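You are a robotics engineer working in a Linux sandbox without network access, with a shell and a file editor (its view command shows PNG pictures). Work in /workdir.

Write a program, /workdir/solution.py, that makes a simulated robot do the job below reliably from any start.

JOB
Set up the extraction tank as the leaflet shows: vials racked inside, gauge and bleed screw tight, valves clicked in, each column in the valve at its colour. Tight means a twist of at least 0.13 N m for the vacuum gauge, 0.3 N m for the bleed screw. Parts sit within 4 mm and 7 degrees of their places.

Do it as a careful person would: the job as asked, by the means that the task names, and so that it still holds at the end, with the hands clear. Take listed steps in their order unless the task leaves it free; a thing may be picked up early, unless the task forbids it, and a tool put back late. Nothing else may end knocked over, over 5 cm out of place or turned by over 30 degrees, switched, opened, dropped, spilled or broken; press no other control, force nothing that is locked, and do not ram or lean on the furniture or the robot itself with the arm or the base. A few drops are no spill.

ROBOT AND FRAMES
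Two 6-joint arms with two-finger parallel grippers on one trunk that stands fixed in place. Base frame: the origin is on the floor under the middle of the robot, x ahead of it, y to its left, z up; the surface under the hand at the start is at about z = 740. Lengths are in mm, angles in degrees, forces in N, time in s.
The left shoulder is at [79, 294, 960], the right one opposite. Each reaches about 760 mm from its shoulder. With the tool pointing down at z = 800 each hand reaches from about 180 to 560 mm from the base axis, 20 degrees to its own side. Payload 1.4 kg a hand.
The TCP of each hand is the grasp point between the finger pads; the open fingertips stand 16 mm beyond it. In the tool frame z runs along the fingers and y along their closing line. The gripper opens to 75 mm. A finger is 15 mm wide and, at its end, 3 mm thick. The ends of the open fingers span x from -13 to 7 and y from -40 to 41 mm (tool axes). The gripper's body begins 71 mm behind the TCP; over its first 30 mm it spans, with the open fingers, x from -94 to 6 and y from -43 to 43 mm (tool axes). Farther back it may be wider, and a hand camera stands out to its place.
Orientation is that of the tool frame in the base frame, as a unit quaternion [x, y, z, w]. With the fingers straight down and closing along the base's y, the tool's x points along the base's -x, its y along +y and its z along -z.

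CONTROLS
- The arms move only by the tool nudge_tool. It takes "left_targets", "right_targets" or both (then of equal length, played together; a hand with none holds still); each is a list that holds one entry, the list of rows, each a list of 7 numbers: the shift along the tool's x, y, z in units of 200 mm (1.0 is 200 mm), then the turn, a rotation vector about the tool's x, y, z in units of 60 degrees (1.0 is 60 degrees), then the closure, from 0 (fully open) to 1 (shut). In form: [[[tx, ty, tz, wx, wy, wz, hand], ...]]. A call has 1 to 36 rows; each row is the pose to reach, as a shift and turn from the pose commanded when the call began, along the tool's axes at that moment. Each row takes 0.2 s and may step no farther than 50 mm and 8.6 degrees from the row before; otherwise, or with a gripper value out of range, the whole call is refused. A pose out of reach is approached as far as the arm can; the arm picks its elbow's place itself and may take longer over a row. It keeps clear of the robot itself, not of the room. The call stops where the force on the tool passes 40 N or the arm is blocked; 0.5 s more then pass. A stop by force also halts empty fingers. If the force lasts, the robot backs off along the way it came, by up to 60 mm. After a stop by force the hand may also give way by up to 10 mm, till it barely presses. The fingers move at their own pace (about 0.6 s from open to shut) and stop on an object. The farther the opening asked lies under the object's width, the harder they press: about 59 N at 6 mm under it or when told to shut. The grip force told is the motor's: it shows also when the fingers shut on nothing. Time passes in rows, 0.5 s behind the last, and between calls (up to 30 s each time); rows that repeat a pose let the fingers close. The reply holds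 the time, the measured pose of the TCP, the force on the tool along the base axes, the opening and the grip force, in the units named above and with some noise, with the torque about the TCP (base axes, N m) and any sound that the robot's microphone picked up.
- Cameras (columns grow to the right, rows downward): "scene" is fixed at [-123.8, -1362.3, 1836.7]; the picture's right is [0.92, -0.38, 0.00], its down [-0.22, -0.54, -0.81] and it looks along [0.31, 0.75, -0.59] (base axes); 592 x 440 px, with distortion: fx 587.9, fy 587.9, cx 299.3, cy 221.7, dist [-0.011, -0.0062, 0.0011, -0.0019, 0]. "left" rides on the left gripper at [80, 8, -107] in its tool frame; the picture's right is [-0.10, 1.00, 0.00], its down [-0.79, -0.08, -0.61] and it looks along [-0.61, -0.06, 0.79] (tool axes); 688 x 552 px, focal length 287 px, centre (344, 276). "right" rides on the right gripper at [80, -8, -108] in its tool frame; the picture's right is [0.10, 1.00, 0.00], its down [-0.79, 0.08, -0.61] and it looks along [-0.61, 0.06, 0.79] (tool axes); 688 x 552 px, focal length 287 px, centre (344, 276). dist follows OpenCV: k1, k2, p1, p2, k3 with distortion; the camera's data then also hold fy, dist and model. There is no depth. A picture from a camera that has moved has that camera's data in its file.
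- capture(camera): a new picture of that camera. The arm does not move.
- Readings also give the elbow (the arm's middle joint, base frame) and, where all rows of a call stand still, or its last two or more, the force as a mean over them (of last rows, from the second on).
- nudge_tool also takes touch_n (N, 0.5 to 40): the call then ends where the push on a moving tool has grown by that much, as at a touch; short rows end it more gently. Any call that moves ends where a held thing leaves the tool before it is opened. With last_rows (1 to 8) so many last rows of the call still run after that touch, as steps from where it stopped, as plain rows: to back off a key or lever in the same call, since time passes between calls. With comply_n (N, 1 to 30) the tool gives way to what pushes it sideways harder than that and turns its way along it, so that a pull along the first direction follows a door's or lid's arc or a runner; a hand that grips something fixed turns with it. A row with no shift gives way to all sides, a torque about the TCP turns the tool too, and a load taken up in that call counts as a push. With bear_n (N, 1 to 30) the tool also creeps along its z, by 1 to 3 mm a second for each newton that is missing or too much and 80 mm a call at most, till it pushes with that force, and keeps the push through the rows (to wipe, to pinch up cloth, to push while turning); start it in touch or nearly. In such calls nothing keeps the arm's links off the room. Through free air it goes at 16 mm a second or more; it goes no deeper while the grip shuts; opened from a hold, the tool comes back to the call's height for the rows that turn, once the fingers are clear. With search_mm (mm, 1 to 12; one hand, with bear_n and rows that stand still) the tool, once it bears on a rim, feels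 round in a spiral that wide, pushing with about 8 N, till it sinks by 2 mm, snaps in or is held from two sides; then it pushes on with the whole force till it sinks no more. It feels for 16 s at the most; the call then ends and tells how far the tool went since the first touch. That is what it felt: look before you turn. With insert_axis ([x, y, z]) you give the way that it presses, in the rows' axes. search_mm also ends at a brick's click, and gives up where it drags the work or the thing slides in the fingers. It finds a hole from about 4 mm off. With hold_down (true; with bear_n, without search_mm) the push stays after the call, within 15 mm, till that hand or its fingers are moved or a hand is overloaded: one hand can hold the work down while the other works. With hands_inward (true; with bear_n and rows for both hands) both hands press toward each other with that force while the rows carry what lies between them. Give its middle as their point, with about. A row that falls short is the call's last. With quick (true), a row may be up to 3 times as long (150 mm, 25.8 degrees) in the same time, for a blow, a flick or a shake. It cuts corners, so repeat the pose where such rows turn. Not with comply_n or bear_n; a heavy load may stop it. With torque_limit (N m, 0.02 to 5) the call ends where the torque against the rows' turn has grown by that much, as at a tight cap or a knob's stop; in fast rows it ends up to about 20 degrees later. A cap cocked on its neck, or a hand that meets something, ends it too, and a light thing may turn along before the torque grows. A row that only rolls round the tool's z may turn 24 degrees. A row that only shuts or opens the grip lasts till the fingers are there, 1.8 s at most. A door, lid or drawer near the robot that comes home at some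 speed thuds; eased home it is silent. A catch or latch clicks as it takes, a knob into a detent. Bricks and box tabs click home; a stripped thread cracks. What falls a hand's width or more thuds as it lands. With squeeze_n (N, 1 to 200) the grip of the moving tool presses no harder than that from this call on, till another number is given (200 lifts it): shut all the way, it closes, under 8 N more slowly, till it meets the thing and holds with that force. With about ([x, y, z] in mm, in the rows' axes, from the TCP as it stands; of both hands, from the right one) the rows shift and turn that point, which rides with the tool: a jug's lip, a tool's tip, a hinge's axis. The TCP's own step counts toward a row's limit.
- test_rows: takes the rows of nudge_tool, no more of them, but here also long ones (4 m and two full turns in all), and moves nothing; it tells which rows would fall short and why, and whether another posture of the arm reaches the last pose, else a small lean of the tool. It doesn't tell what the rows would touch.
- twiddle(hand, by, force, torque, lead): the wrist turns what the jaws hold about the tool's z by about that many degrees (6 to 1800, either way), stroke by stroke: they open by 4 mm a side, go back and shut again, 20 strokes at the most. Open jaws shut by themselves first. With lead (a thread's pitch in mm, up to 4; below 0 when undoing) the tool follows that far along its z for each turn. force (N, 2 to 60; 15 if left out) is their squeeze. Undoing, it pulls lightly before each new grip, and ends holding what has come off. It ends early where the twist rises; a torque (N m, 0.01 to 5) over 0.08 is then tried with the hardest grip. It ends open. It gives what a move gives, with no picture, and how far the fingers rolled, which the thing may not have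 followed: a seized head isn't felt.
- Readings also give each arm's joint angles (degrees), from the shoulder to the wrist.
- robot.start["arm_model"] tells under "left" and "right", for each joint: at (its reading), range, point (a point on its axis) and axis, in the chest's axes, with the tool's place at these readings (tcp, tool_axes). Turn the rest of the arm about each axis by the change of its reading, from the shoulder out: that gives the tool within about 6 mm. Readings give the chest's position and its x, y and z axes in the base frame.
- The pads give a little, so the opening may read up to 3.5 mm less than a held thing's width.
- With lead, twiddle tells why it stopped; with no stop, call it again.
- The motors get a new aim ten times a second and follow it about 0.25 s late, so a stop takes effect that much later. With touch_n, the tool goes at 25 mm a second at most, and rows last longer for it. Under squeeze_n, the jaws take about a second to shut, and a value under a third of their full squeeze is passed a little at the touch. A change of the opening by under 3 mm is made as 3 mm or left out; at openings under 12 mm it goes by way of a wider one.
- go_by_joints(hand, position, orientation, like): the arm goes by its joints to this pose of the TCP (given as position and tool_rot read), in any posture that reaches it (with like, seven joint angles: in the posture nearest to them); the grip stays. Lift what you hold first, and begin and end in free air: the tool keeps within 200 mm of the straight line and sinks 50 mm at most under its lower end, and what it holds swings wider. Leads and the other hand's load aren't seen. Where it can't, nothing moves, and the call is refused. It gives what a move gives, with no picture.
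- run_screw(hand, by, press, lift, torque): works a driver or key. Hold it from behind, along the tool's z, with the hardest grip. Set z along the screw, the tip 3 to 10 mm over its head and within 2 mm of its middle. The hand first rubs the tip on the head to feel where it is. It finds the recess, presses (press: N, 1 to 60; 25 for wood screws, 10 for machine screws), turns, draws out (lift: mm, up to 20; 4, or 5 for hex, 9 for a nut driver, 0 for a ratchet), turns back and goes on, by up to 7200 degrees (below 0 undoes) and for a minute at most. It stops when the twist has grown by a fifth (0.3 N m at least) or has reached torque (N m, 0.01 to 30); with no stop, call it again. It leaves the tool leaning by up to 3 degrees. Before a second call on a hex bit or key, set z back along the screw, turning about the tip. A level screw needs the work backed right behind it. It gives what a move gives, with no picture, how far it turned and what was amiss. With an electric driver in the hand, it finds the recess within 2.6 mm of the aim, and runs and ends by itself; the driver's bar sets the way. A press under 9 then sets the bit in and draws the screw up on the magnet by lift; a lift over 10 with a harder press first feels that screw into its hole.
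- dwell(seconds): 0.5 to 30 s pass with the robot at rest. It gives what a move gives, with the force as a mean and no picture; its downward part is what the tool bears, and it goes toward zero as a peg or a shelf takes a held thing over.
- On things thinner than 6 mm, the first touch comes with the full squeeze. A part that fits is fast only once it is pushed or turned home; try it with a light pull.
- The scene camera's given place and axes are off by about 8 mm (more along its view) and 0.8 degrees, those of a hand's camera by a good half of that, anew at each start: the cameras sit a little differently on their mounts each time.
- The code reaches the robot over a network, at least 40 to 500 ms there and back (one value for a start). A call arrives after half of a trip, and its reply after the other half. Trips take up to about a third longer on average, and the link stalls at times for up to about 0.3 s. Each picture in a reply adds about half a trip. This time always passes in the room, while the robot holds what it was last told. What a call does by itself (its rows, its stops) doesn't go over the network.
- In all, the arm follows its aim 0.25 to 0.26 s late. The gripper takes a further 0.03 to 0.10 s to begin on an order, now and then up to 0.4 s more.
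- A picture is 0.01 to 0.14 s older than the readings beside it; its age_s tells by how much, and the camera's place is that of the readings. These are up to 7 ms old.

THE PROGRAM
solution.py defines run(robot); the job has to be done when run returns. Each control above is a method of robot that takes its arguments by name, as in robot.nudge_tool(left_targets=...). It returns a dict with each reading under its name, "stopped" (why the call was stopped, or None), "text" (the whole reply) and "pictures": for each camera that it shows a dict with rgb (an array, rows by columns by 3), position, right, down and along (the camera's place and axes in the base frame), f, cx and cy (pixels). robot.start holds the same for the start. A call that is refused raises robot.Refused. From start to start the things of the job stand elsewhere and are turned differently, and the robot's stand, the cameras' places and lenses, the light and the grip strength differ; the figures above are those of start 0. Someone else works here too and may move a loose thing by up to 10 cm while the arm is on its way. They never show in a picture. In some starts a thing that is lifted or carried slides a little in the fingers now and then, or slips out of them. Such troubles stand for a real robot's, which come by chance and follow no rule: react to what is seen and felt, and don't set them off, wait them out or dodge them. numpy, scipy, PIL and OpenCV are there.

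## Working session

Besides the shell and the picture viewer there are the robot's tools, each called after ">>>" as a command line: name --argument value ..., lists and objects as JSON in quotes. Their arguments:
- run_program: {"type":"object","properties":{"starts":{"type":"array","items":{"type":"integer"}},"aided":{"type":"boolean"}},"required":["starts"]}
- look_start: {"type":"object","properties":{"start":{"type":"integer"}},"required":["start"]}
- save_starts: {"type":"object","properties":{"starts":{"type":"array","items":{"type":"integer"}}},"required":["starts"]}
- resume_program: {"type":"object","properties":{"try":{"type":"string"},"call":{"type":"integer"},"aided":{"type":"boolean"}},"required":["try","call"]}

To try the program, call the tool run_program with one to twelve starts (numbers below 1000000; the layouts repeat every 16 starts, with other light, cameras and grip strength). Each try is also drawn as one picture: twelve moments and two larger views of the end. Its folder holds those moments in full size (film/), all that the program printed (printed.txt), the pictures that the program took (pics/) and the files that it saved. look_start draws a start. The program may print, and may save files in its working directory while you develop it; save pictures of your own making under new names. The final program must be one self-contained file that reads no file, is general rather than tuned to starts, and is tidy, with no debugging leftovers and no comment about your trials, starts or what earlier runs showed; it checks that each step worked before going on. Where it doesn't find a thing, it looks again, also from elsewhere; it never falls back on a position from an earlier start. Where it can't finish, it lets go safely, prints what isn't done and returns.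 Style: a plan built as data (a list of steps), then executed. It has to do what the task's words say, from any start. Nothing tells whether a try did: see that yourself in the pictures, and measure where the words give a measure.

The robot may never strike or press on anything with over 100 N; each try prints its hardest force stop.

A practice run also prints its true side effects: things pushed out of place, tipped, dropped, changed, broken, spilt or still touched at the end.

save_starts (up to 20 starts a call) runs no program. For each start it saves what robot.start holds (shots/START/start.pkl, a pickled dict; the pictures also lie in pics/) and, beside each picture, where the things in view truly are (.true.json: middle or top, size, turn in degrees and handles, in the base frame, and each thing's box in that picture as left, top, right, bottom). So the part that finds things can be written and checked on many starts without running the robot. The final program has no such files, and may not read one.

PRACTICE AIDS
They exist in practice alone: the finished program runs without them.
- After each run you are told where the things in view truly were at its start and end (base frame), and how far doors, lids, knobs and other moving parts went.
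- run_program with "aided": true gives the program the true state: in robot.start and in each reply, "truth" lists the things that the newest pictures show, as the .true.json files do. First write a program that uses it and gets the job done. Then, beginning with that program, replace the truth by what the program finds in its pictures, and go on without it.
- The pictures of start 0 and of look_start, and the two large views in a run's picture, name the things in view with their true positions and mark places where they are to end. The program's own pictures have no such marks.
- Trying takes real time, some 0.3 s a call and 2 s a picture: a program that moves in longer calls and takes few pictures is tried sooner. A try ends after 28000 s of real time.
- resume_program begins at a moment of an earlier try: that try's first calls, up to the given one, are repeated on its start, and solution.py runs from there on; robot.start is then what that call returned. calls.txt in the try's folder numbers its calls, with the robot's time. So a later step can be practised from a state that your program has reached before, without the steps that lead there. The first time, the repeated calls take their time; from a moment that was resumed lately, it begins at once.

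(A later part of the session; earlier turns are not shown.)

```bash
cd /workdir; cat src/e_room.py src/g_grips.py
```

```text
# ---------------------------------------------------------------- keeping clear

AMPLE = 20.0                                      # more clearance than this is of no interest
WRIST_MOTOR = [0, 25, 50, 72]                     # how far the middle of it stands out along the fifth axis
LIFT = np.radians([0, -6, 0, 3, 0, 0])            # a change of posture that raises the hand
ROAM = np.radians([9, 6, 12, 14, 12, 18])         # how far a detour strays at each bend


class Room:
    """What one hand, and what it carries, has to keep clear of."""

    def __init__(self, belief, hand, without=(), alone=False):
        self.hand, self.area = hand, belief.area
        self.floor = min([BENCH] + [apply(thing.pose(), thing.shape.extremes)[:, 2].min() for thing in without])
        solids = [(thing.shape, thing.pose()) for thing in belief.known() if thing not in without and thing.root() is not hand]
        solids.append((TRUNK, np.eye(4)))
        self.solids = [(shape, inverse(T)) for shape, T in solids]
        self.boxes = np.array([np.sort(apply(T, shape.extremes), 0)[[0, -1]] for shape, T in solids])
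        other = belief.other(hand)
        T, joints, axes = other.state()
        links = [spaced(a, b, 40) for a, b in zip(joints[1:4], joints[2:5])] + [joints[4] + 20 * other.side * axes[4]]
        self.balls = np.vstack(links + [apply(T, [[-44, 0, -150], [-50, -25, -80], [-50, 25, -80], [0, 0, -25], [50, 0, -115]])])
        if alone:
            self.balls = self.balls[:0]

    def distance(self, points, margins=0.0):
        """The least distance of some points from the surroundings, less their margins."""
        margins, points = np.broadcast_to(margins, len(points)), np.ascontiguousarray(points.T)
        low, high, height = points.min(1), points.max(1), points[2] - self.floor
        least = min(AMPLE, (height - margins).min() + 2)
        if self.area is None:
            least = min(least, height.min() - 120)
        else:
            # Whatever stands around the job's own parts is taken to rise steeply.
            (_, right), (back, left) = self.area
            beyond = np.maximum(points[0] - back, np.maximum(points[1] - left, right - points[1])) - 20
            least = min(least, (np.maximum((height - 2.4 * beyond) / 2.6, height - 240) - margins)[beyond > 0].min(initial=AMPLE))
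        apart = np.linalg.norm(np.maximum(np.maximum(self.boxes[:, 0] - high, low - self.boxes[:, 1]), 0), axis=1) - margins.max()
        for k in np.argsort(apart):
            if apart[k] > max(least, 0):
                break
            shape, into = self.solids[k]
            local = into[:3, :3] @ points + into[:3, 3:]
            near = (np.abs(local - shape.centre[:, None]) < (shape.half + max(least, 0) + margins.max())[:, None]).all(0)
            if near.any():
                least = min(least, (shape.distance(local[:, near].T) - margins[near]).min())
        for ball in self.balls[np.linalg.norm(self.balls - np.clip(self.balls, low, high), axis=1) < 65 + AMPLE]:
            least = min(least, np.linalg.norm(points - ball[:, None], axis=0).min() - 65)
        return least

    def clearance(self, T, opening):
        """Of the hand at a frame; the farther from the fingertips, the more room is asked for."""
        cloud = gripper(round(opening), self.hand.side).cloud
        return self.distance(apply(T, cloud), 0.045 * (np.linalg.norm(cloud, axis=1) + 10))

    def arm_room(self, q, opening):
        """Of the forearm and the wrist at a posture, and of the hand from the robot's body."""
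        T, joints, axes = self.hand.forward(q)
        wrist = apply(T, self.hand.chain.wrist)
        motor = wrist + np.outer(WRIST_MOTOR, self.hand.side * axes[4])
        links = np.vstack([spaced(joints[2], joints[3], 30), spaced(joints[3], wrist, 20), motor])
        return min(self.distance(links, 46.0), self.hand.trunk_room(q, opening) - 11)

    def passage(self, q, opening):
        """Of the hand, its forearm and its load at a posture."""
        T = self.hand.forward(q)[0]
        least = min(self.clearance(T, opening), self.arm_room(q, opening))
        held = self.hand.held
        return least if held is None else min(least, self.distance(apply(T @ held.local, held.shape.cloud)))

    def course(self, postures, mm=14.0):
        """Postures a short way apart along straight joint moves."""
        out = []
        for a, b in zip(postures, postures[1:]):
            way, degrees = gap(self.hand.chain.forward(a)[0], self.hand.chain.forward(b)[0])
            count = int(max(way, 2.2 * degrees, 3 * np.degrees(np.abs(b - a).max())) / mm) + 1
            out += [a + (b - a) * (k + 1) / count for k in range(count)]
        return out

    def route(self, start, goal, opening, least_lift=0):
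        """Postures to pass on a clear way between two others: with the arm raised as far as is needed, or else by a detour."""
        hand, random = self.hand, np.random.default_rng(least_lift)
        ends = [(hand.chain.forward(q)[0][:3, 3], self.passage(q, opening)) for q in (start, goal)]

        def is_clear(postures, wanted):
            course = self.course(postures)
            return all(hand.leeway(q) > 0 for q in postures if q is not start and q is not goal) and all(
                self.passage(q, opening) > min(wanted, *(least - 1.5 + wanted / 100 * norm(hand.chain.forward(q)[0][:3, 3] - p)
                                                         for p, least in ends))
                for q in (course[k] for k in random.permutation(len(course))))

        for lifts in sorted(product(range(least_lift, 5), repeat=2), key=sum):
            vias = [q + lift * LIFT for q, lift in zip((start, goal), lifts) if lift]
            if is_clear([start, *vias, goal], 15):
                return [*vias, goal]
        trees = [[start]], [[goal]]
        for k in range(1500):
            wanted, tree, facing = max(15 - k / 50, 4), trees[k % 2], trees[1 - k % 2]
            branch = tree[random.integers(len(tree)) if k % 4 < 2 else 0]
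            q = branch[-1] + random.uniform(0.1, 1.2) * (random.uniform(0, 4) * LIFT + random.normal(size=6) * ROAM)
            if is_clear([branch[-1], q], wanted):
                tree.append(branch + [q])
                nearest = min(facing, key=lambda other: norm(other[-1] - q) + 0.2 * len(other))
                if is_clear([q, nearest[-1]], wanted):
                    return (tree[-1] + nearest[::-1])[::1 - 2 * (k % 2)][1:]
        raise Trouble("there is no clear way for the %s hand" % hand.name)


# ---------------------------------------------------------------- moving the hands

class Arms:
    """Moves the hands by what is believed of them."""

    def __init__(self, body, belief):
        self.body, self.belief = body, belief

    def sync(self):
        self.belief.advance(self.body.readings())

    def follow(self, hand, path, wrenches=None, **options):
        done = self.body.follow({hand.name: path}, wrenches and {hand.name: wrenches}, **options)
        self.sync()
        return done

    def open(self, hand, mm, **options):
        hand.drive.closure = float(np.clip(1 - mm / FULL_OPENING, 0, 1))
        self.body.send({hand.name: [hand.drive.aim] * 3}, **options)
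        self.sync()

    def check_hold(self, hand):
        if hand.held is not None and not hand.holds():
            raise Trouble("the %s has slipped out" % hand.held.name)

    def travel(self, hand, goal, opening=None):
        """Goes to a posture by a clear way; by a higher one if it is stopped."""
        if opening is not None:
            hand.drive.closure = 1 - opening / FULL_OPENING
        self.sync()
        for least_lift in range(3):
            room = Room(self.belief, hand)
            course = np.array([hand.q] + room.course([hand.q] + room.route(hand.q, goal, max(hand.opening, opening or 0), least_lift)))
            count = int(0.55 * len(course)) + 2
            along = (1 - np.cos(np.linspace(0, np.pi, count + 1)[1:])) / 2 * (len(course) - 1)
            done = self.follow(hand, list(np.array([np.interp(along, np.arange(len(course)), joint) for joint in course.T]).T))
            self.check_hold(hand)
            if done:
                return
        raise Trouble("the %s arm was stopped on its way" % hand.name)

    def rise(self, hand, mm):
        """Lifts a hand straight up, as far as it gets."""
        start = hand.pose()
        path = [hand.solve(shifted(start, z * UP)) for z in np.linspace(0, mm, int(abs(mm) / 9) + 2)[1:]]
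        path = [q for q in path if q is not None]
        if path:
            self.follow(hand, path)

    def relax(self, hand):
        self.follow(hand, [hand.q] * 2, slop=0)

    def rest_posture(self, hand):
        return hand.solve(tool([270, 440 * hand.side, 1000], 30 * hand.side, 10))

    def park(self, hand):
        self.sync()
        if np.abs(hand.q - self.rest_posture(hand)).max() > 0.15:
            self.travel(hand, self.rest_posture(hand))

    def straight(self, hand, goal, mm=12.0, start=None):
        """Postures along a straight line to a frame."""
        start = hand.pose() if start is None else start
        way, degrees = gap(start, goal)
        count = int(max(way, 2.5 * degrees) / mm) + 1
        path = [hand.solve(blend(start, goal, (k + 1) / count)) for k in range(count)]
        if path[-1] is None:
            raise Trouble("the %s hand can't reach that far" % hand.name)
        return [q for q in path if q is not None]

# ---------------------------------------------------------------- choosing grips

Grip = namedtuple("Grip", "frame width cost")     # the tool's frame within the thing's
Stance = namedtuple("Stance", "cost frame opening")

HOVER = 14.0                                      # how far over its seat's mouth a thing is held for a last look
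TIPS, PADS = (1, 0, 11.5), (-1, 0, 7)             # points between the fingers that a thing's axis may pass through
BULGES = [(-90, 0, -71), (80, 0, -107)]           # the back of the gripper, and the camera
ROUND_GRIPS = {"vial": [59, 45], "valve": [25.5], "gauge": [25], "screw": [20.5], **dict.fromkeys(COLOURS, [60, 45, 32])}
PITCHES = [-135, -120, -105, -90, -75, -60, -45, -38, -30, -15, 0, 15, 30, 45, 55, 65, 75, 82, 90, 105, 120, 135, 142]
LONG_GRIPS = {"rack": (48, 28.0, PADS), "lid": (20.5, 30.2, TIPS)}
TABS = [(-96, 0, 61), (96, 0, 61)]                # the rack's handles, for where no finger fits beside it


@lru_cache(maxsize=None)
def grips(kind):
    """The ways to hold a kind of thing."""
    shape, found = SHAPES[kind], []
    if kind in LONG_GRIPS:
        height, width, pinch = LONG_GRIPS[kind]
        for yaw, pitch in product((0, 180), (-15, 0, 12, 24)):
            found += [Grip(tool([x, 0, height], yaw, pitch) @ frame(np.negative(pinch)), width, abs(x) / 12 + abs(pitch) / 25)
                      for x in (-34, -17, 0, 17, 34)]
            found += [Grip(tool(tab, yaw + 90, pitch) @ frame(np.negative(TIPS)), 7.4, 18 + abs(pitch) / 25)
                      for tab in TABS if kind == "rack"]
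        return found
    for rank, height in enumerate(ROUND_GRIPS[kind]):
        width = 2 * max(radius for _, _, radius, low, high in shape.rods if low <= height <= high)
        for pitch in PITCHES + [-165, -150, 150, 165, 180] * (kind in THREADS):
            for pinch in (PADS, TIPS):
                T = tool([0, 0, height], 0, pitch) @ frame(np.negative(pinch))
                snag = -gripper(round(width), 1).distance(apply(inverse(T), shape.cloud)).min()
                end_on = kind == "valve" and -60 < pitch < -20           # the camera would look down its axis
                if snag < 2.6:
                    found.append(Grip(T, width, abs(pitch - 15) / 70 + (pinch is TIPS) + 0.3 * rank + 2.5 * (snag > 1) + 3 * end_on))
    if kind == "valve":                           # end to end, for one that lies where no finger fits beside it
        lying = frame(shape.centre, turn([0, -np.pi / 2, 0]))
        found += [Grip(lying @ tool([0, 0, 0], yaw, pitch) @ frame(np.negative(TIPS)), 2 * shape.half[2], 3 + abs(pitch) / 40)
                  for yaw in (-90, 90) for pitch in (-30, -15, 0, 15, 30, 45)]
    return found


def tilt_of(T):
    """By how many degrees a tool frame is off pointing straight down."""
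    return np.degrees(np.arccos(np.clip(-T[2, 2], -1, 1)))


def lift_of(thing):
    return max(0.0, thing.sunk_to - thing.pose()[2, 3]) + 28


def alike(thing, T):
    """Frames in which a thing would look the same as in a given one."""
    if thing.big:
        return [T]
    axis, height = T[:3, 2], ROUND_GRIPS[thing.kind][0]
    if abs(axis[2]) > 0.985:
        R = np.diag([1.0, np.sign(axis[2]), np.sign(axis[2])])
        return [frame(T[:3, 3] + height * (axis - R[:, 2]), spin(angle) @ R) for angle in range(0, 360, 15)]
    level = unit(cross(UP, axis))
    R = np.c_[cross(level, axis), level, axis]
    return [frame(T[:3, 3], R @ spin(angle)) for angle in (0, 180, 13, -13, 167, 193, 25, -25, 155, 205)]


# Ways to straddle a thing: cost, room at each finger, a shift across and along it, a turn and a lean.
STRADDLES = [(0, 7, 0, 0, 0, 0), (1.2, 4.5, 0, 0, 0, 0), (2.2, 2.5, 0, 0, 0, 0)]
SKEW_STRADDLES = sorted(STRADDLES + [(2.4 + 0.5 * abs(across) + 0.2 * abs(along) + 0.05 * abs(degrees), 4, across, along, degrees, 0)
                                     for across in (0, -2, 2, -4.5, 4.5, -7, 7) for along in (0, -4, 4) for degrees in (0, -20, 20)])
LEANING_STRADDLES = STRADDLES + [(2.4 + 0.3 * abs(lean), 6, 0, 0, 0, lean) for lean in (-7, 7, -12, 12, -17, 17)]


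class Stances:
    """Rates how a hand can come straight down to take up, or to put down, a thing that has a frame."""

    def __init__(self, room, thing, T, rise, taking, tight=0.0):
        self.room, self.hand, self.frames, self.rise = room, room.hand, alike(thing, T), rise
        self.tight = tight                        # the least clearance that will do
        self.care = 1 if taking else 2
        self.widest = 0 if thing.big else 2 * thing.shape.rods[:, 2].max()
        self.straddles, self.skews = STRADDLES, [0]
        if taking and (thing.big or abs(T[2, 2]) < 0.3):
            self.straddles = LEANING_STRADDLES if thing.big else SKEW_STRADDLES
            self.skews += [-28, 28] * (thing.kind == "valve")            # for more reach; the pads turn it square
        self.watched = not (taking or thing.big) and rise < 30 and T[2, 2] > 0.9
        self.reached, self.rated = {}, {}

    def awkwardness(self, T, q, leeway):
        tilt, bend = tilt_of(T), abs(np.degrees(q[4]) - 90)
        return (self.care * (max(0, tilt - 30) / 25 + max(0, tilt - 56) / 6) + 6 * abs(T[2, 1]) + 20 * max(0, abs(T[2, 1]) - 0.27)
                + 4 * (self.care - 1) * max(0, T[2, 0] - 0.35)
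                + max(0, 14 - leeway) / 5 + bend / 100 + max(0, bend - 38) ** 2 / 200 + 0.25 * abs(q[5]))

    def is_blind(self, T):
        """Whether something hides a shallow seat from the camera of a hand that hovers over a frame."""
        eye, mouth = apply(T, self.hand.camera.local[:3, 3]) + self.rise * UP, self.frames[0][:3, 3] + (self.rise - HOVER + 4) * UP
        return self.watched and self.room.distance(np.linspace(eye, mouth, 24)[:-2]) < 2

    def reachable(self, grip, near=None):
        """The tool frames in reach for a grip, each with what its posture costs."""
        if id(grip) not in self.reached:
            options = []
            for T, skew in product((T @ grip.frame for T in self.frames), self.skews):
                T = turned(T, apply(T, TIPS), skew) if skew else T
                in_the_open = T[2, 2] < 0.1 and apply(T, BULGES)[:, 2].min() > BENCH
                low = self.hand.solve(T, False) if in_the_open else None
                high = None if low is None else self.hand.solve(shifted(T, self.rise * UP), False)
                leeway = 0 if high is None else min(self.hand.leeway(low), self.hand.leeway(high))
                if leeway > 1:
                    way = 0 if near is None else np.abs(high - near).max()
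                    options.append((self.awkwardness(T, low, leeway) + 2 * way + abs(skew) / 4 + 2.5 * self.is_blind(T), T, skew))
            self.reached[id(grip)] = sorted(options, key=lambda option: option[0])
        return self.reached[id(grip)]

    def bound(self, grip):
        """What a grip costs here at least."""
        if id(grip) in self.rated:
            return self.rated[id(grip)].cost
        return self.reachable(grip)[0][0] if self.reachable(grip) else np.inf

    def best(self, grip, near=None):
        if id(grip) not in self.rated:
            best = Stance(np.inf, None, None)
            for (cost, T, skew), (extra, slack, across, along, degrees, lean) in product(self.reachable(grip, near), self.straddles):
                if cost + extra < best.cost and not (skew and extra):
                    opening, least = max(grip.width, self.widest - 1) + 2 * slack + abs(skew) / 7, 5.0
                    ahead = cross(UP, T[:3, 1])
                    S = twisted(T, np.r_[across * T[:3, 1] + along * ahead, np.radians(degrees * UP + lean * ahead)], apply(T, TIPS))
                    for z in (0, 10, 22, 36, self.rise):
                        if least > self.tight and z <= self.rise and cost + extra + 0.6 * (5 - least) < best.cost:
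                            least = min(least, self.room.clearance(shifted(S, z * UP), opening))
                    total = cost + extra + 0.6 * (5 - least)
                    q = self.hand.solve(S) if least > self.tight and total < best.cost else None
                    if q is not None and self.room.arm_room(q, opening) > 2 * self.tight:
                        trunk = self.hand.trunk_room(q, opening)
                        if trunk > 14 + 0.5 * self.tight:
                            best = min(best, Stance(total + max(0, 30 - trunk) / 7, S, opening), key=lambda stance: stance.cost)
            self.rated[id(grip)] = best
        return self.rated[id(grip)]


def nowhere(places):
    return np.zeros(len(places), bool)


class Planner:
    """Chooses the hand and the grip for a transfer, and a stop on the way where one grip won't do."""

    def __init__(self, belief, thing, tight=0.0):
        self.belief, self.thing, self.tight = belief, thing, tight
        self.rooms = [Room(belief, hand, [thing], alone=True) for hand in belief.hands.values()]
        self.others = [other for other in belief.known() if other is not thing and other.root() not in belief.hands.values()]
        self.source = [Stances(room, thing, thing.pose(), lift_of(thing), True, tight) for room in self.rooms]

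    def at(self, seat):
        return [Stances(room, self.thing, seat_frame(seat), seat.depth + HOVER, False, self.tight) for room in self.rooms]

    def options(self, ends):
        """Each grip of each hand with its own cost, and what it costs at least at one end of a transfer; the cheapest first."""
        options = [(grip.cost + 3 * self.thing.failed.count((end.hand.name, id(grip))), end.bound(grip), side, grip)
                   for side, end in enumerate(ends) for grip in grips(self.thing.kind)]
        return sorted(options, key=lambda option: option[0] + option[1])

    def transfer(self, ends, others, limit=np.inf):
        """The least cost under a limit of a transfer between two places, and its hand and grip."""
        choice = None
        for own, bound, side, grip in self.options(ends):
            if own + bound >= limit:
                break
            here, there = ends[side], others[side]
            if own + bound + there.bound(grip) < limit and own + here.best(grip).cost + there.bound(grip) < limit:
                cost = own + here.best(grip).cost + there.best(grip).cost
                if cost < limit:
                    limit, choice = cost, (here.hand, grip)
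        return limit, choice

    def sidelined(self, y):
        """By how much a place is too near to the sides of the job's area, where other people's things may stand."""
        right, left = self.belief.area[:, 1]
        return np.maximum(0, 85 - np.minimum(y - right, left - y))

    def open_spots(self, keep_off):
        """Handy places on the bench with room around them."""
        (front, right), (back, left) = self.belief.area
        spots = np.array([[x, y, BENCH + 7] for x in np.arange(front + 22, back - 20, 12) for y in np.arange(right + 15, left - 10, 12)])
        free = np.min([other.shape.distance(apply(inverse(other.pose()), spots)) for other in self.others], 0)
        reach = np.min([np.linalg.norm(spots[:, :2] - room.hand.chain.points[0, :2], axis=1) for room in self.rooms], 0)
        merit = (np.minimum(free, 70) + 0.4 * np.minimum(spots[:, 0] - front, 60) - 0.15 * np.abs(reach - 330)
                 - 0.05 * np.linalg.norm(spots - self.thing.middle(), axis=1) - 0.6 * self.sidelined(spots[:, 1]))
        merit[(free < 26) | keep_off(spots[:, :2])] = -np.inf
        for _ in range(8):
            if np.isfinite(merit.max()):
                spot = spots[merit.argmax()]
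                merit[np.linalg.norm(spots - spot, axis=1) < 110] = -np.inf
                yield spot

    def stops(self, keep_off, tilts):
        """Places to put the thing down, each with a surcharge: on the bench, and in empty holes."""
        thing, seats = self.thing, []
        stands = int(thing.kind in THREADS and thing.pose()[2, 2] > -0.7)
        poses = [(0, 0)] * stands + list(product(range(0, 360, 45), tilts[stands:]))
        for spot, (yaw, tilt) in product(self.open_spots(keep_off), poses):
            R = Rotation.from_euler("ZY", (yaw, tilt), degrees=True).as_matrix()
            place = np.r_[(spot - R @ thing.shape.centre)[:2], BENCH - (thing.shape.extremes @ R[2]).min()]
            rolls_off = (1 + 2 * (thing.kind == "vial")) * abs(R[1, 2]) * max(0, 1.5 - (spot[0] - self.belief.area[0, 0]) / 80)
            extra = 2 * (thing.kind == "vial") + rolls_off + abs(wrap(tilt, 90)) / 4 + 6 * stands * (tilt > 0)
            extra += self.sidelined(spot[1]) ** 2 / 400
            seats.append((extra + norm(place - thing.middle()) / 150, Seat(None, frame(place, R), 10)))
        for holder in (other for other in self.others if other.kind == HOLDER_OF.get(thing.kind)):
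            floor, mouth = HOLDERS[holder.kind]
            for x in STORES:
                top = apply(holder.pose(), [[x, 0, mouth + 10]])
                if all(other.shape.distance(apply(inverse(other.pose()), top))[0] > 12
                       for other in self.others + [thing] if other is not holder):
                    seats.append((2.0, Seat(holder, frame([x, 0, floor]), mouth - floor, 5)))
        return sorted(seats, key=lambda pair: pair[0])

    def plan(self, seat, keep_off=nowhere, aside=False):
        """The cost, the hand, the grip and the seat of the next transfer, if there is one; with aside, of one to a stop."""
        goal = seat and self.at(seat)
        best, choice = (np.inf, None) if aside else self.transfer(self.source, goal)
        first = seat
        if best > 11 and not self.thing.big:
            best -= 4
            for extra, stop in self.stops(keep_off, (90, 105, 120) if self.thing.pose()[2, 2] < -0.7 else (90,)):
                between = self.at(stop)
                least = min(sum(self.options(goal)[0][:2]), 40) if goal else 0
                cost, leg = self.transfer(self.source, between, best - extra - least)
                if leg:
                    onward, second = self.transfer(goal, between, best - extra - cost) if goal else (0, True)
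                    onward = onward if second else 40
                    if extra + cost + onward < best - 0.3:
                        best, choice, first = extra + cost + onward, leg, stop
        return choice and (best, *choice, first)
```

```bash
cd /workdir; sed -n 1,300p src/h_hands.py
```

```text
# ---------------------------------------------------------------- picking and placing

PATIENCE = 4000                                   # seconds after which no further move is begun
FULL_SQUEEZE = 200
SQUEEZE = {"vial": 30, **dict.fromkeys(COLOURS, 30)}
PUSHES = (12, 18, 24, 30, 36)
# Where to try a seat, ahead of its middle and beside it, one try after the other.
PROBES = [(0, 0), (0, 0), (0, 0), (1, 0), (-1, 0), (0, 1), (0, -1)]
NUDGES = [(0, 0, 0), (1.5, 0, 0), (-1.5, 1.5, 0), (-1.5, -1.5, 0), (1.5, -1.5, 0)]      # to free a thing that binds in a hole
STEADY = 6.5                                      # a valve that rests no higher than this over its seat stands by itself

# torque is what to tighten to, with room to spare; drag is what shows that the thread has taken.
Thread = namedtuple("Thread", "torque squeeze drag")
THREADS = {"gauge": Thread(0.25, 30, 0.0), "screw": Thread(0.45, FULL_SQUEEZE, 0.11)}
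LEAD = 1.5                                        # mm a turn


def downward(newtons):
    return np.array([0, 0, -newtons, 0, 0, 0.0])


def is_seated(thing, seat):
    return not thing.lost and thing.parent is seat.host and is_in(thing, seat)


class Hands:
    """Takes hold of things and puts them down, looking before and after."""

    def __init__(self, body, belief, arms, eyes):
        self.body, self.belief, self.arms, self.eyes = body, belief, arms, eyes

    def hover(self, hand, T, rise, opening=None):
        """Goes over a frame, drawn in toward the shoulder as far as the reach demands."""
        inward = unit((hand.chain.points[0] - T[:3, 3]) * [1, 1, 0])
        for back in range(0, 80, 4):
            q = hand.solve(shifted(T, rise * UP + back * inward))
            if q is not None:
                return self.arms.travel(hand, q, opening)
        raise Trouble("the %s hand can't reach that far" % hand.name)

    def confirm(self, hand, thing):
        """Looks whether a thing is where it is believed to be, and finds it if it isn't."""
        before = thing.middle()
        if self.eyes.look(hand, thing).get(thing, 1) > (0.6 if thing.kind in COLOURS and thing.parent else 0.45):
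            return norm(thing.middle() - before) < 7
        back = hand.q
        self.eyes.relocate(thing, hand)
        if norm(thing.middle() - before) > 4:
            return False
        self.arms.park(self.belief.other(hand))
        self.arms.travel(hand, back)
        return True

    def stance(self, hand, thing, grip, seat=None, near=None):
        """The best way to stand at a thing or at its seat; a little tighter than planned will do."""
        T, rise = (thing.pose(), lift_of(thing)) if seat is None else (seat_frame(seat), seat.depth + HOVER)
        room = Room(self.belief, hand, [thing], alone=True)
        for tight, higher in ((0, rise), (-3.5, rise - 8)):
            stance = Stances(room, thing, T, higher, seat is None, tight).best(grip, near)
            if stance.frame is not None:
                return stance
        raise Trouble("there is no room for the hand at the %s" % thing.name)

    def straddle(self, hand, thing, grip):
        """Brings the open fingers round a thing; gives their stance, or None if it has been moved."""
        self.arms.park(self.belief.other(hand))
        stance = self.stance(hand, thing, grip)
        over = apply(thing.pose(), thing.shape.extremes)[:, 2].max() + 30 - stance.frame[2, 3]
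        self.hover(hand, stance.frame, over + 16, stance.opening)
        if not self.confirm(hand, thing):
            return None
        stance = self.stance(hand, thing, grip, near=hand.q)
        if gap(hand.pose(), stance.frame)[1] > 20:
            self.hover(hand, stance.frame, over + 16)
        hand.drive.closure = 1 - stance.opening / FULL_OPENING
        above, side = shifted(stance.frame, (over - 6) * UP), stance.frame[:3, 1]
        slack = (stance.opening - grip.width) / 2
        for attempt in range(4):
            self.arms.follow(hand, self.arms.straight(hand, above))
            if abs((hand.pose() - above)[:3, 3] @ side) < 0.3 * slack + 0.3 * attempt and gap(hand.pose(), above)[0] < 6:
                break
            self.arms.rise(hand, 14)
        for attempt in range(5):
            self.arms.follow(hand, self.arms.straight(hand, stance.frame, 8), slop=6)
            error = (hand.pose() - stance.frame)[:3, 3]
            beyond = hand.solve(shifted(stance.frame, -0.7 * error))
            if error[2] > 2 + 0.5 * attempt and beyond is not None and not self.body.stop:
                self.arms.follow(hand, [beyond], slop=0)                 # a joint may have stuck short of its aim
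            stopped, error = self.body.stop, (hand.pose() - stance.frame)[:3, 3]
            if (abs(error @ side) < 0.4 * slack + 1 + 0.5 * attempt and abs(error @ cross(UP, side)) < 2.2 + 0.6 * attempt
                    and -3.5 - 0.5 * attempt < error[2] < 2 + 0.5 * attempt):
                return stance
            self.arms.follow(hand, self.arms.straight(hand, above))
            if stopped or attempt and error[2] > 6:
                break
        raise Trouble("the fingers don't get round the %s" % thing.name)

    def shut(self, hand, grip, squeeze):
        self.arms.open(hand, 0, squeeze_n=squeeze)
        if self.body.stop:
            self.arms.open(hand, 0)
        return grip.width - 5 < hand.opening < grip.width + 5.5

    def grasp(self, hand, thing, grip):
        """Takes hold of a thing; gives the hand's stance, or None if the thing has been moved."""
        stance = self.straddle(hand, thing, grip)
        if stance is None:
            return None
        if not self.shut(hand, grip, SQUEEZE.get(thing.kind, FULL_SQUEEZE)):
            self.let_go(hand, stance.opening, 50)
            self.eyes.relocate(thing, hand)
            raise Trouble("the fingers have missed the %s" % thing.name)
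        # The pads centre the thing and turn it square to them, unless they have caught a long one by its edges.
        nominal = inverse(grip.frame)
        seen = min((inverse(hand.pose()) @ T for T in alike(thing, thing.pose())), key=lambda T: gap(T, nominal)[1])
        slide = (apply(seen, apply(grip.frame, PADS)) - PADS) * [1, 0, 1]
        askew = thing.big and hand.opening > grip.width + 0.6
        local = twisted(nominal, np.r_[slide, turn_of(seen[:3, :3] @ nominal[:3, :3].T) * [askew, 1, askew]], np.array(PADS, float))
        hand.source = Seat(None, thing.pose(), 8)
        doubt = grip_doubt(0.8, 2) + (spread(1, 4) if askew else spread(0.2, 0.5))
        self.belief.put(thing, hand.pose() @ local, doubt, hand, apply(hand.pose(), PADS))
        hand.held, hand.gripped = thing, hand.opening
        return stance

    def let_go(self, hand, opening, rise):
        """Eases off, opens and lifts the hand."""
        self.arms.relax(hand)
        self.arms.open(hand, opening)
        self.arms.rise(hand, rise)

    def release(self, hand, seat, opening):
        thing, T = hand.held, seat_frame(seat)
        top = max(apply(place, thing.shape.extremes)[:, 2].max() for place in (T, thing.pose()))
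        if seat.host is None:
            thing.sunk_to = 0.0
            T = shifted(T, (thing.middle() - apply(T, thing.shape.centre)) * [1, 1, 0])
            self.belief.put(thing, T, resting_doubt(thing, 2.5))
        else:
            thing.sunk_to = T[2, 3] + seat.depth
            above = max(offset_from(thing, seat)[1], 0) * (seat.depth < 15)       # in a deep hole it slides to the bottom
            self.belief.put(thing, thing.pose() if thing.big else shifted(T, above * UP), seated_doubt(thing, 1.5), seat.host)
        hand.held = None
        self.let_go(hand, opening, top + 36 - hand.pose()[2, 3])

    def carry(self, hand, seat):
        """Brings what a hand holds over a seat; gives the thing's frame to be within it, and the opening to let go with."""
        thing = hand.held
        for _ in range(3):
            stance = self.stance(hand, thing, Grip(inverse(thing.local), hand.opening, 0), seat)
            final = inverse(seat_frame(seat)) @ stance.frame @ thing.local
            rim = -np.inf if seat.host is None else apply(seat.host.root().pose(), seat.host.root().shape.extremes)[:, 2].max()
            self.hover(hand, stance.frame, max(seat.depth, rim - seat_frame(seat)[2, 3] - 3) + HOVER)
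            if seat.host is None or self.confirm(hand, seat.host):
                return final, stance.opening
        raise Trouble("the %s doesn't stay in its place" % seat.host.name)

    def aim_at(self, hand, seat, final, height):
        """The tool's frame at which what it holds is at a height over a seat."""
        return shifted(seat_frame(seat) @ final @ inverse(hand.held.local), height * UP)

    def height(self, hand, seat):
        return offset_from(hand.held, seat)[1]

    def lower(self, hand, mm):
        """Goes straight down from where the hand is, till it lags; the soft joints give way to what it meets."""
        start = hand.pose()
        for down in np.linspace(0, mm, int(abs(mm) / 12.5) + 2)[1:]:
            self.arms.follow(hand, self.arms.straight(hand, shifted(start, -down * UP), 4), slop=0)
            self.arms.check_hold(hand)
            if (start - hand.pose())[2, 3] < down - 6:
                return

    def sink(self, hand, seat, final):
        """Guides a held thing down a deep seat, a little at a time, till it is near the bottom or held up.

        A long thing is kept to its place by sight; a round one finds its own way, since it binds if it is pushed sideways."""
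        big, nudge = hand.held.big, (0, 0, 0)
        nudges = iter(() if big else NUDGES)
        while (height := self.height(hand, seat)) > 14:
            step = min(20 if big else 11, height - 7)
            goal = self.aim_at(hand, seat, final, height - step) if big else shifted(hand.pose(), nudge - step * UP)
            self.arms.follow(hand, self.arms.straight(hand, goal, 6), slop=0)
            nudge = next(nudges, None) if self.height(hand, seat) > height - 0.35 * step else (0, 0, 0)
            if nudge is None:
                return
        self.lower(hand, self.height(hand, seat) + 3)

    def bear(self, hand, start, end):
        """Changes the force that a hand bears down with; says whether the arm has stood it."""
        ramp = np.r_[np.linspace(start, end, int(abs(end - start) / 4) + 2)[1:], end]
        return self.arms.follow(hand, [hand.q] * len(ramp), [downward(force) for force in ramp], slop=0)

    def press(self, hand, pushes, strain=0.93):
        """Bears down on a held thing, ever harder, till it is heard to snap in; then eases off."""
        snaps, last = self.body.snaps, 0.0
        for newtons in np.unique(np.minimum(pushes, strain * hand.chain.strength(hand.q))):
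            last = newtons * self.bear(hand, last, newtons)
            if not last or self.body.snaps > snaps:
                break
        self.bear(hand, last, 0)
        self.arms.check_hold(hand)

    def peck(self, hand, seat, final):
        """Lines a held thing up just over a seat's mouth and lowers it with a light push."""
        for attempt in range(5):
            mouth = self.aim_at(hand, seat, final, seat.depth + 4)
            high = shifted(mouth, 9 * UP)
            self.arms.follow(hand, self.arms.straight(hand, high) + self.arms.straight(hand, mouth, 4, high), slop=5)
            if offset_from(hand.held, seat)[0] < 0.7 + 0.2 * attempt + 0.8 * hand.held.big:
                break
        self.lower(hand, self.height(hand, seat) - max(seat.depth - 15, seat.slack - 7))
        if seat.depth > 15 and hand.held.big:
            self.eyes.look(hand)
        for _ in range(3):
            beside, above, _ = offset_from(hand.held, seat)
            if seat.depth > 15 and above < seat.depth - 8 and beside < 4 + 3 * hand.held.big:
                self.sink(hand, seat, final)
            above = self.height(hand, seat)
            if above > seat.slack - 3:
                self.press(hand, [5])
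            if not 8 < self.height(hand, seat) < above - 4:
                break
        if seat.lock == "snap" and self.height(hand, seat) < seat.slack + 1:
            self.press(hand, PUSHES[:1])
            if self.height(hand, seat) > STEADY - 0.4:
                self.press(hand, [16], 1.35)

    def has_entered(self, hand, seat, snaps, attempt):
        """Whether a held thing is far enough in its seat, by feel and by sight; it is made fast there if the grip allows."""
        thing, height = hand.held, self.height(hand, seat)
        enough = np.clip(seat.slack - 1.5 + 0.7 * attempt, seat.depth - 10, seat.depth - 2.8)
        if seat.lock == "snap":
            enough = STEADY + 0.2 * max(attempt, 1)
        if self.body.snaps == snaps and (height < seat.slack + 2 if seat.depth < 15 else seat.slack < height < enough):
            self.eyes.look(hand)
        beside, above, lean = offset_from(thing, seat)
        in_line = not thing.big and beside < 7 and above > -5 and lean < 15
        entered = is_in(thing, seat) and seat.lock != "snap" or in_line and above < enough
        if seat.lock == "thread":
            entered = thing.fast = self.catches(hand, seat) if THREADS[thing.kind].drag else entered
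        elif seat.lock == "snap":
            if in_line and above < max(enough, seat.slack - 0.6) and self.body.snaps == snaps and tilt_of(hand.pose()) < 32:
                self.press(hand, PUSHES[1:])
            thing.fast = self.body.snaps > snaps
        return entered or thing.fast

    def withdraw(self, hand, host, lift):
        """Lifts a held thing out of a host, if it has one; says whether it is out. A host that comes along is set down again."""
        self.arms.rise(hand, lift)
        self.arms.check_hold(hand)
        if host is None or hand.held.big or not self.eyes.has_come_along(hand, host):
            return True
        self.lower(hand, lift + 2)
        return False

    def insert(self, hand, seat):
        """Puts what a hand holds into a seat and keeps hold of it; gives the opening to let go with."""
        thing, snaps = hand.held, self.body.snaps
        final, opening = self.carry(hand, seat)
        if seat.host is None:
            self.arms.follow(hand, self.arms.straight(hand, self.aim_at(hand, seat, final, 6), 6))
            self.lower(hand, self.height(hand, seat) + 3)
            return opening
        for attempt, (ahead, beside) in enumerate(PROBES):
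            if attempt in (2, 5) or attempt == 0 and seat.depth < 15 and not thing.big:
                self.eyes.side_look(hand, apply(seat_frame(seat), seat.depth * UP))
            if thing.misses > 1:
                raise Trouble("the %s has shifted in the fingers" % thing.name)
            if gap(hand.pose(), self.aim_at(hand, seat, final, 0))[1] > 15:
                final, opening = self.carry(hand, seat)
            side = hand.pose()[:3, 1] @ seat.host.pose()[:3, :3] * [1, 1, 0]
            probe = (2.5 if thing.big else 1.3) * (ahead * cross(side, UP) + beside * side)
            self.peck(hand, seat._replace(frame=shifted(seat.frame, probe)), final)
            if self.has_entered(hand, seat, snaps, attempt):
                return opening
            if not self.withdraw(hand, seat.host, seat.depth + HOVER - self.height(hand, seat)):
                return opening
            if not self.confirm(hand, seat.host):
                final, opening = self.carry(hand, seat)
        raise Trouble("the %s doesn't go into the %s" % (thing.name, seat.host.name))

    def transfer(self, hand, thing, grip, seat):
        """Picks a thing up and puts it in a seat; says whether it is there."""
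        lift, host = lift_of(thing), thing.parent if thing.goal and thing.parent is thing.goal.host else None
        stance = self.grasp(hand, thing, grip)
        if stance is None:
            return False
        thing.sunk_to = 0.0
        if self.withdraw(hand, host, lift + 8):
            self.eyes.look(hand)
            self.release(hand, seat, self.insert(hand, seat))
        else:
            self.release(hand, thing.goal, stance.opening)
        self.confirm(hand, thing)
        return is_seated(thing, seat)

    def upright_grip(self, thing, seat, merit):
        """The hand and the grip from above that suit some work on a seated thing best."""
        planner, options = Planner(self.belief, thing, -1.0), []
```

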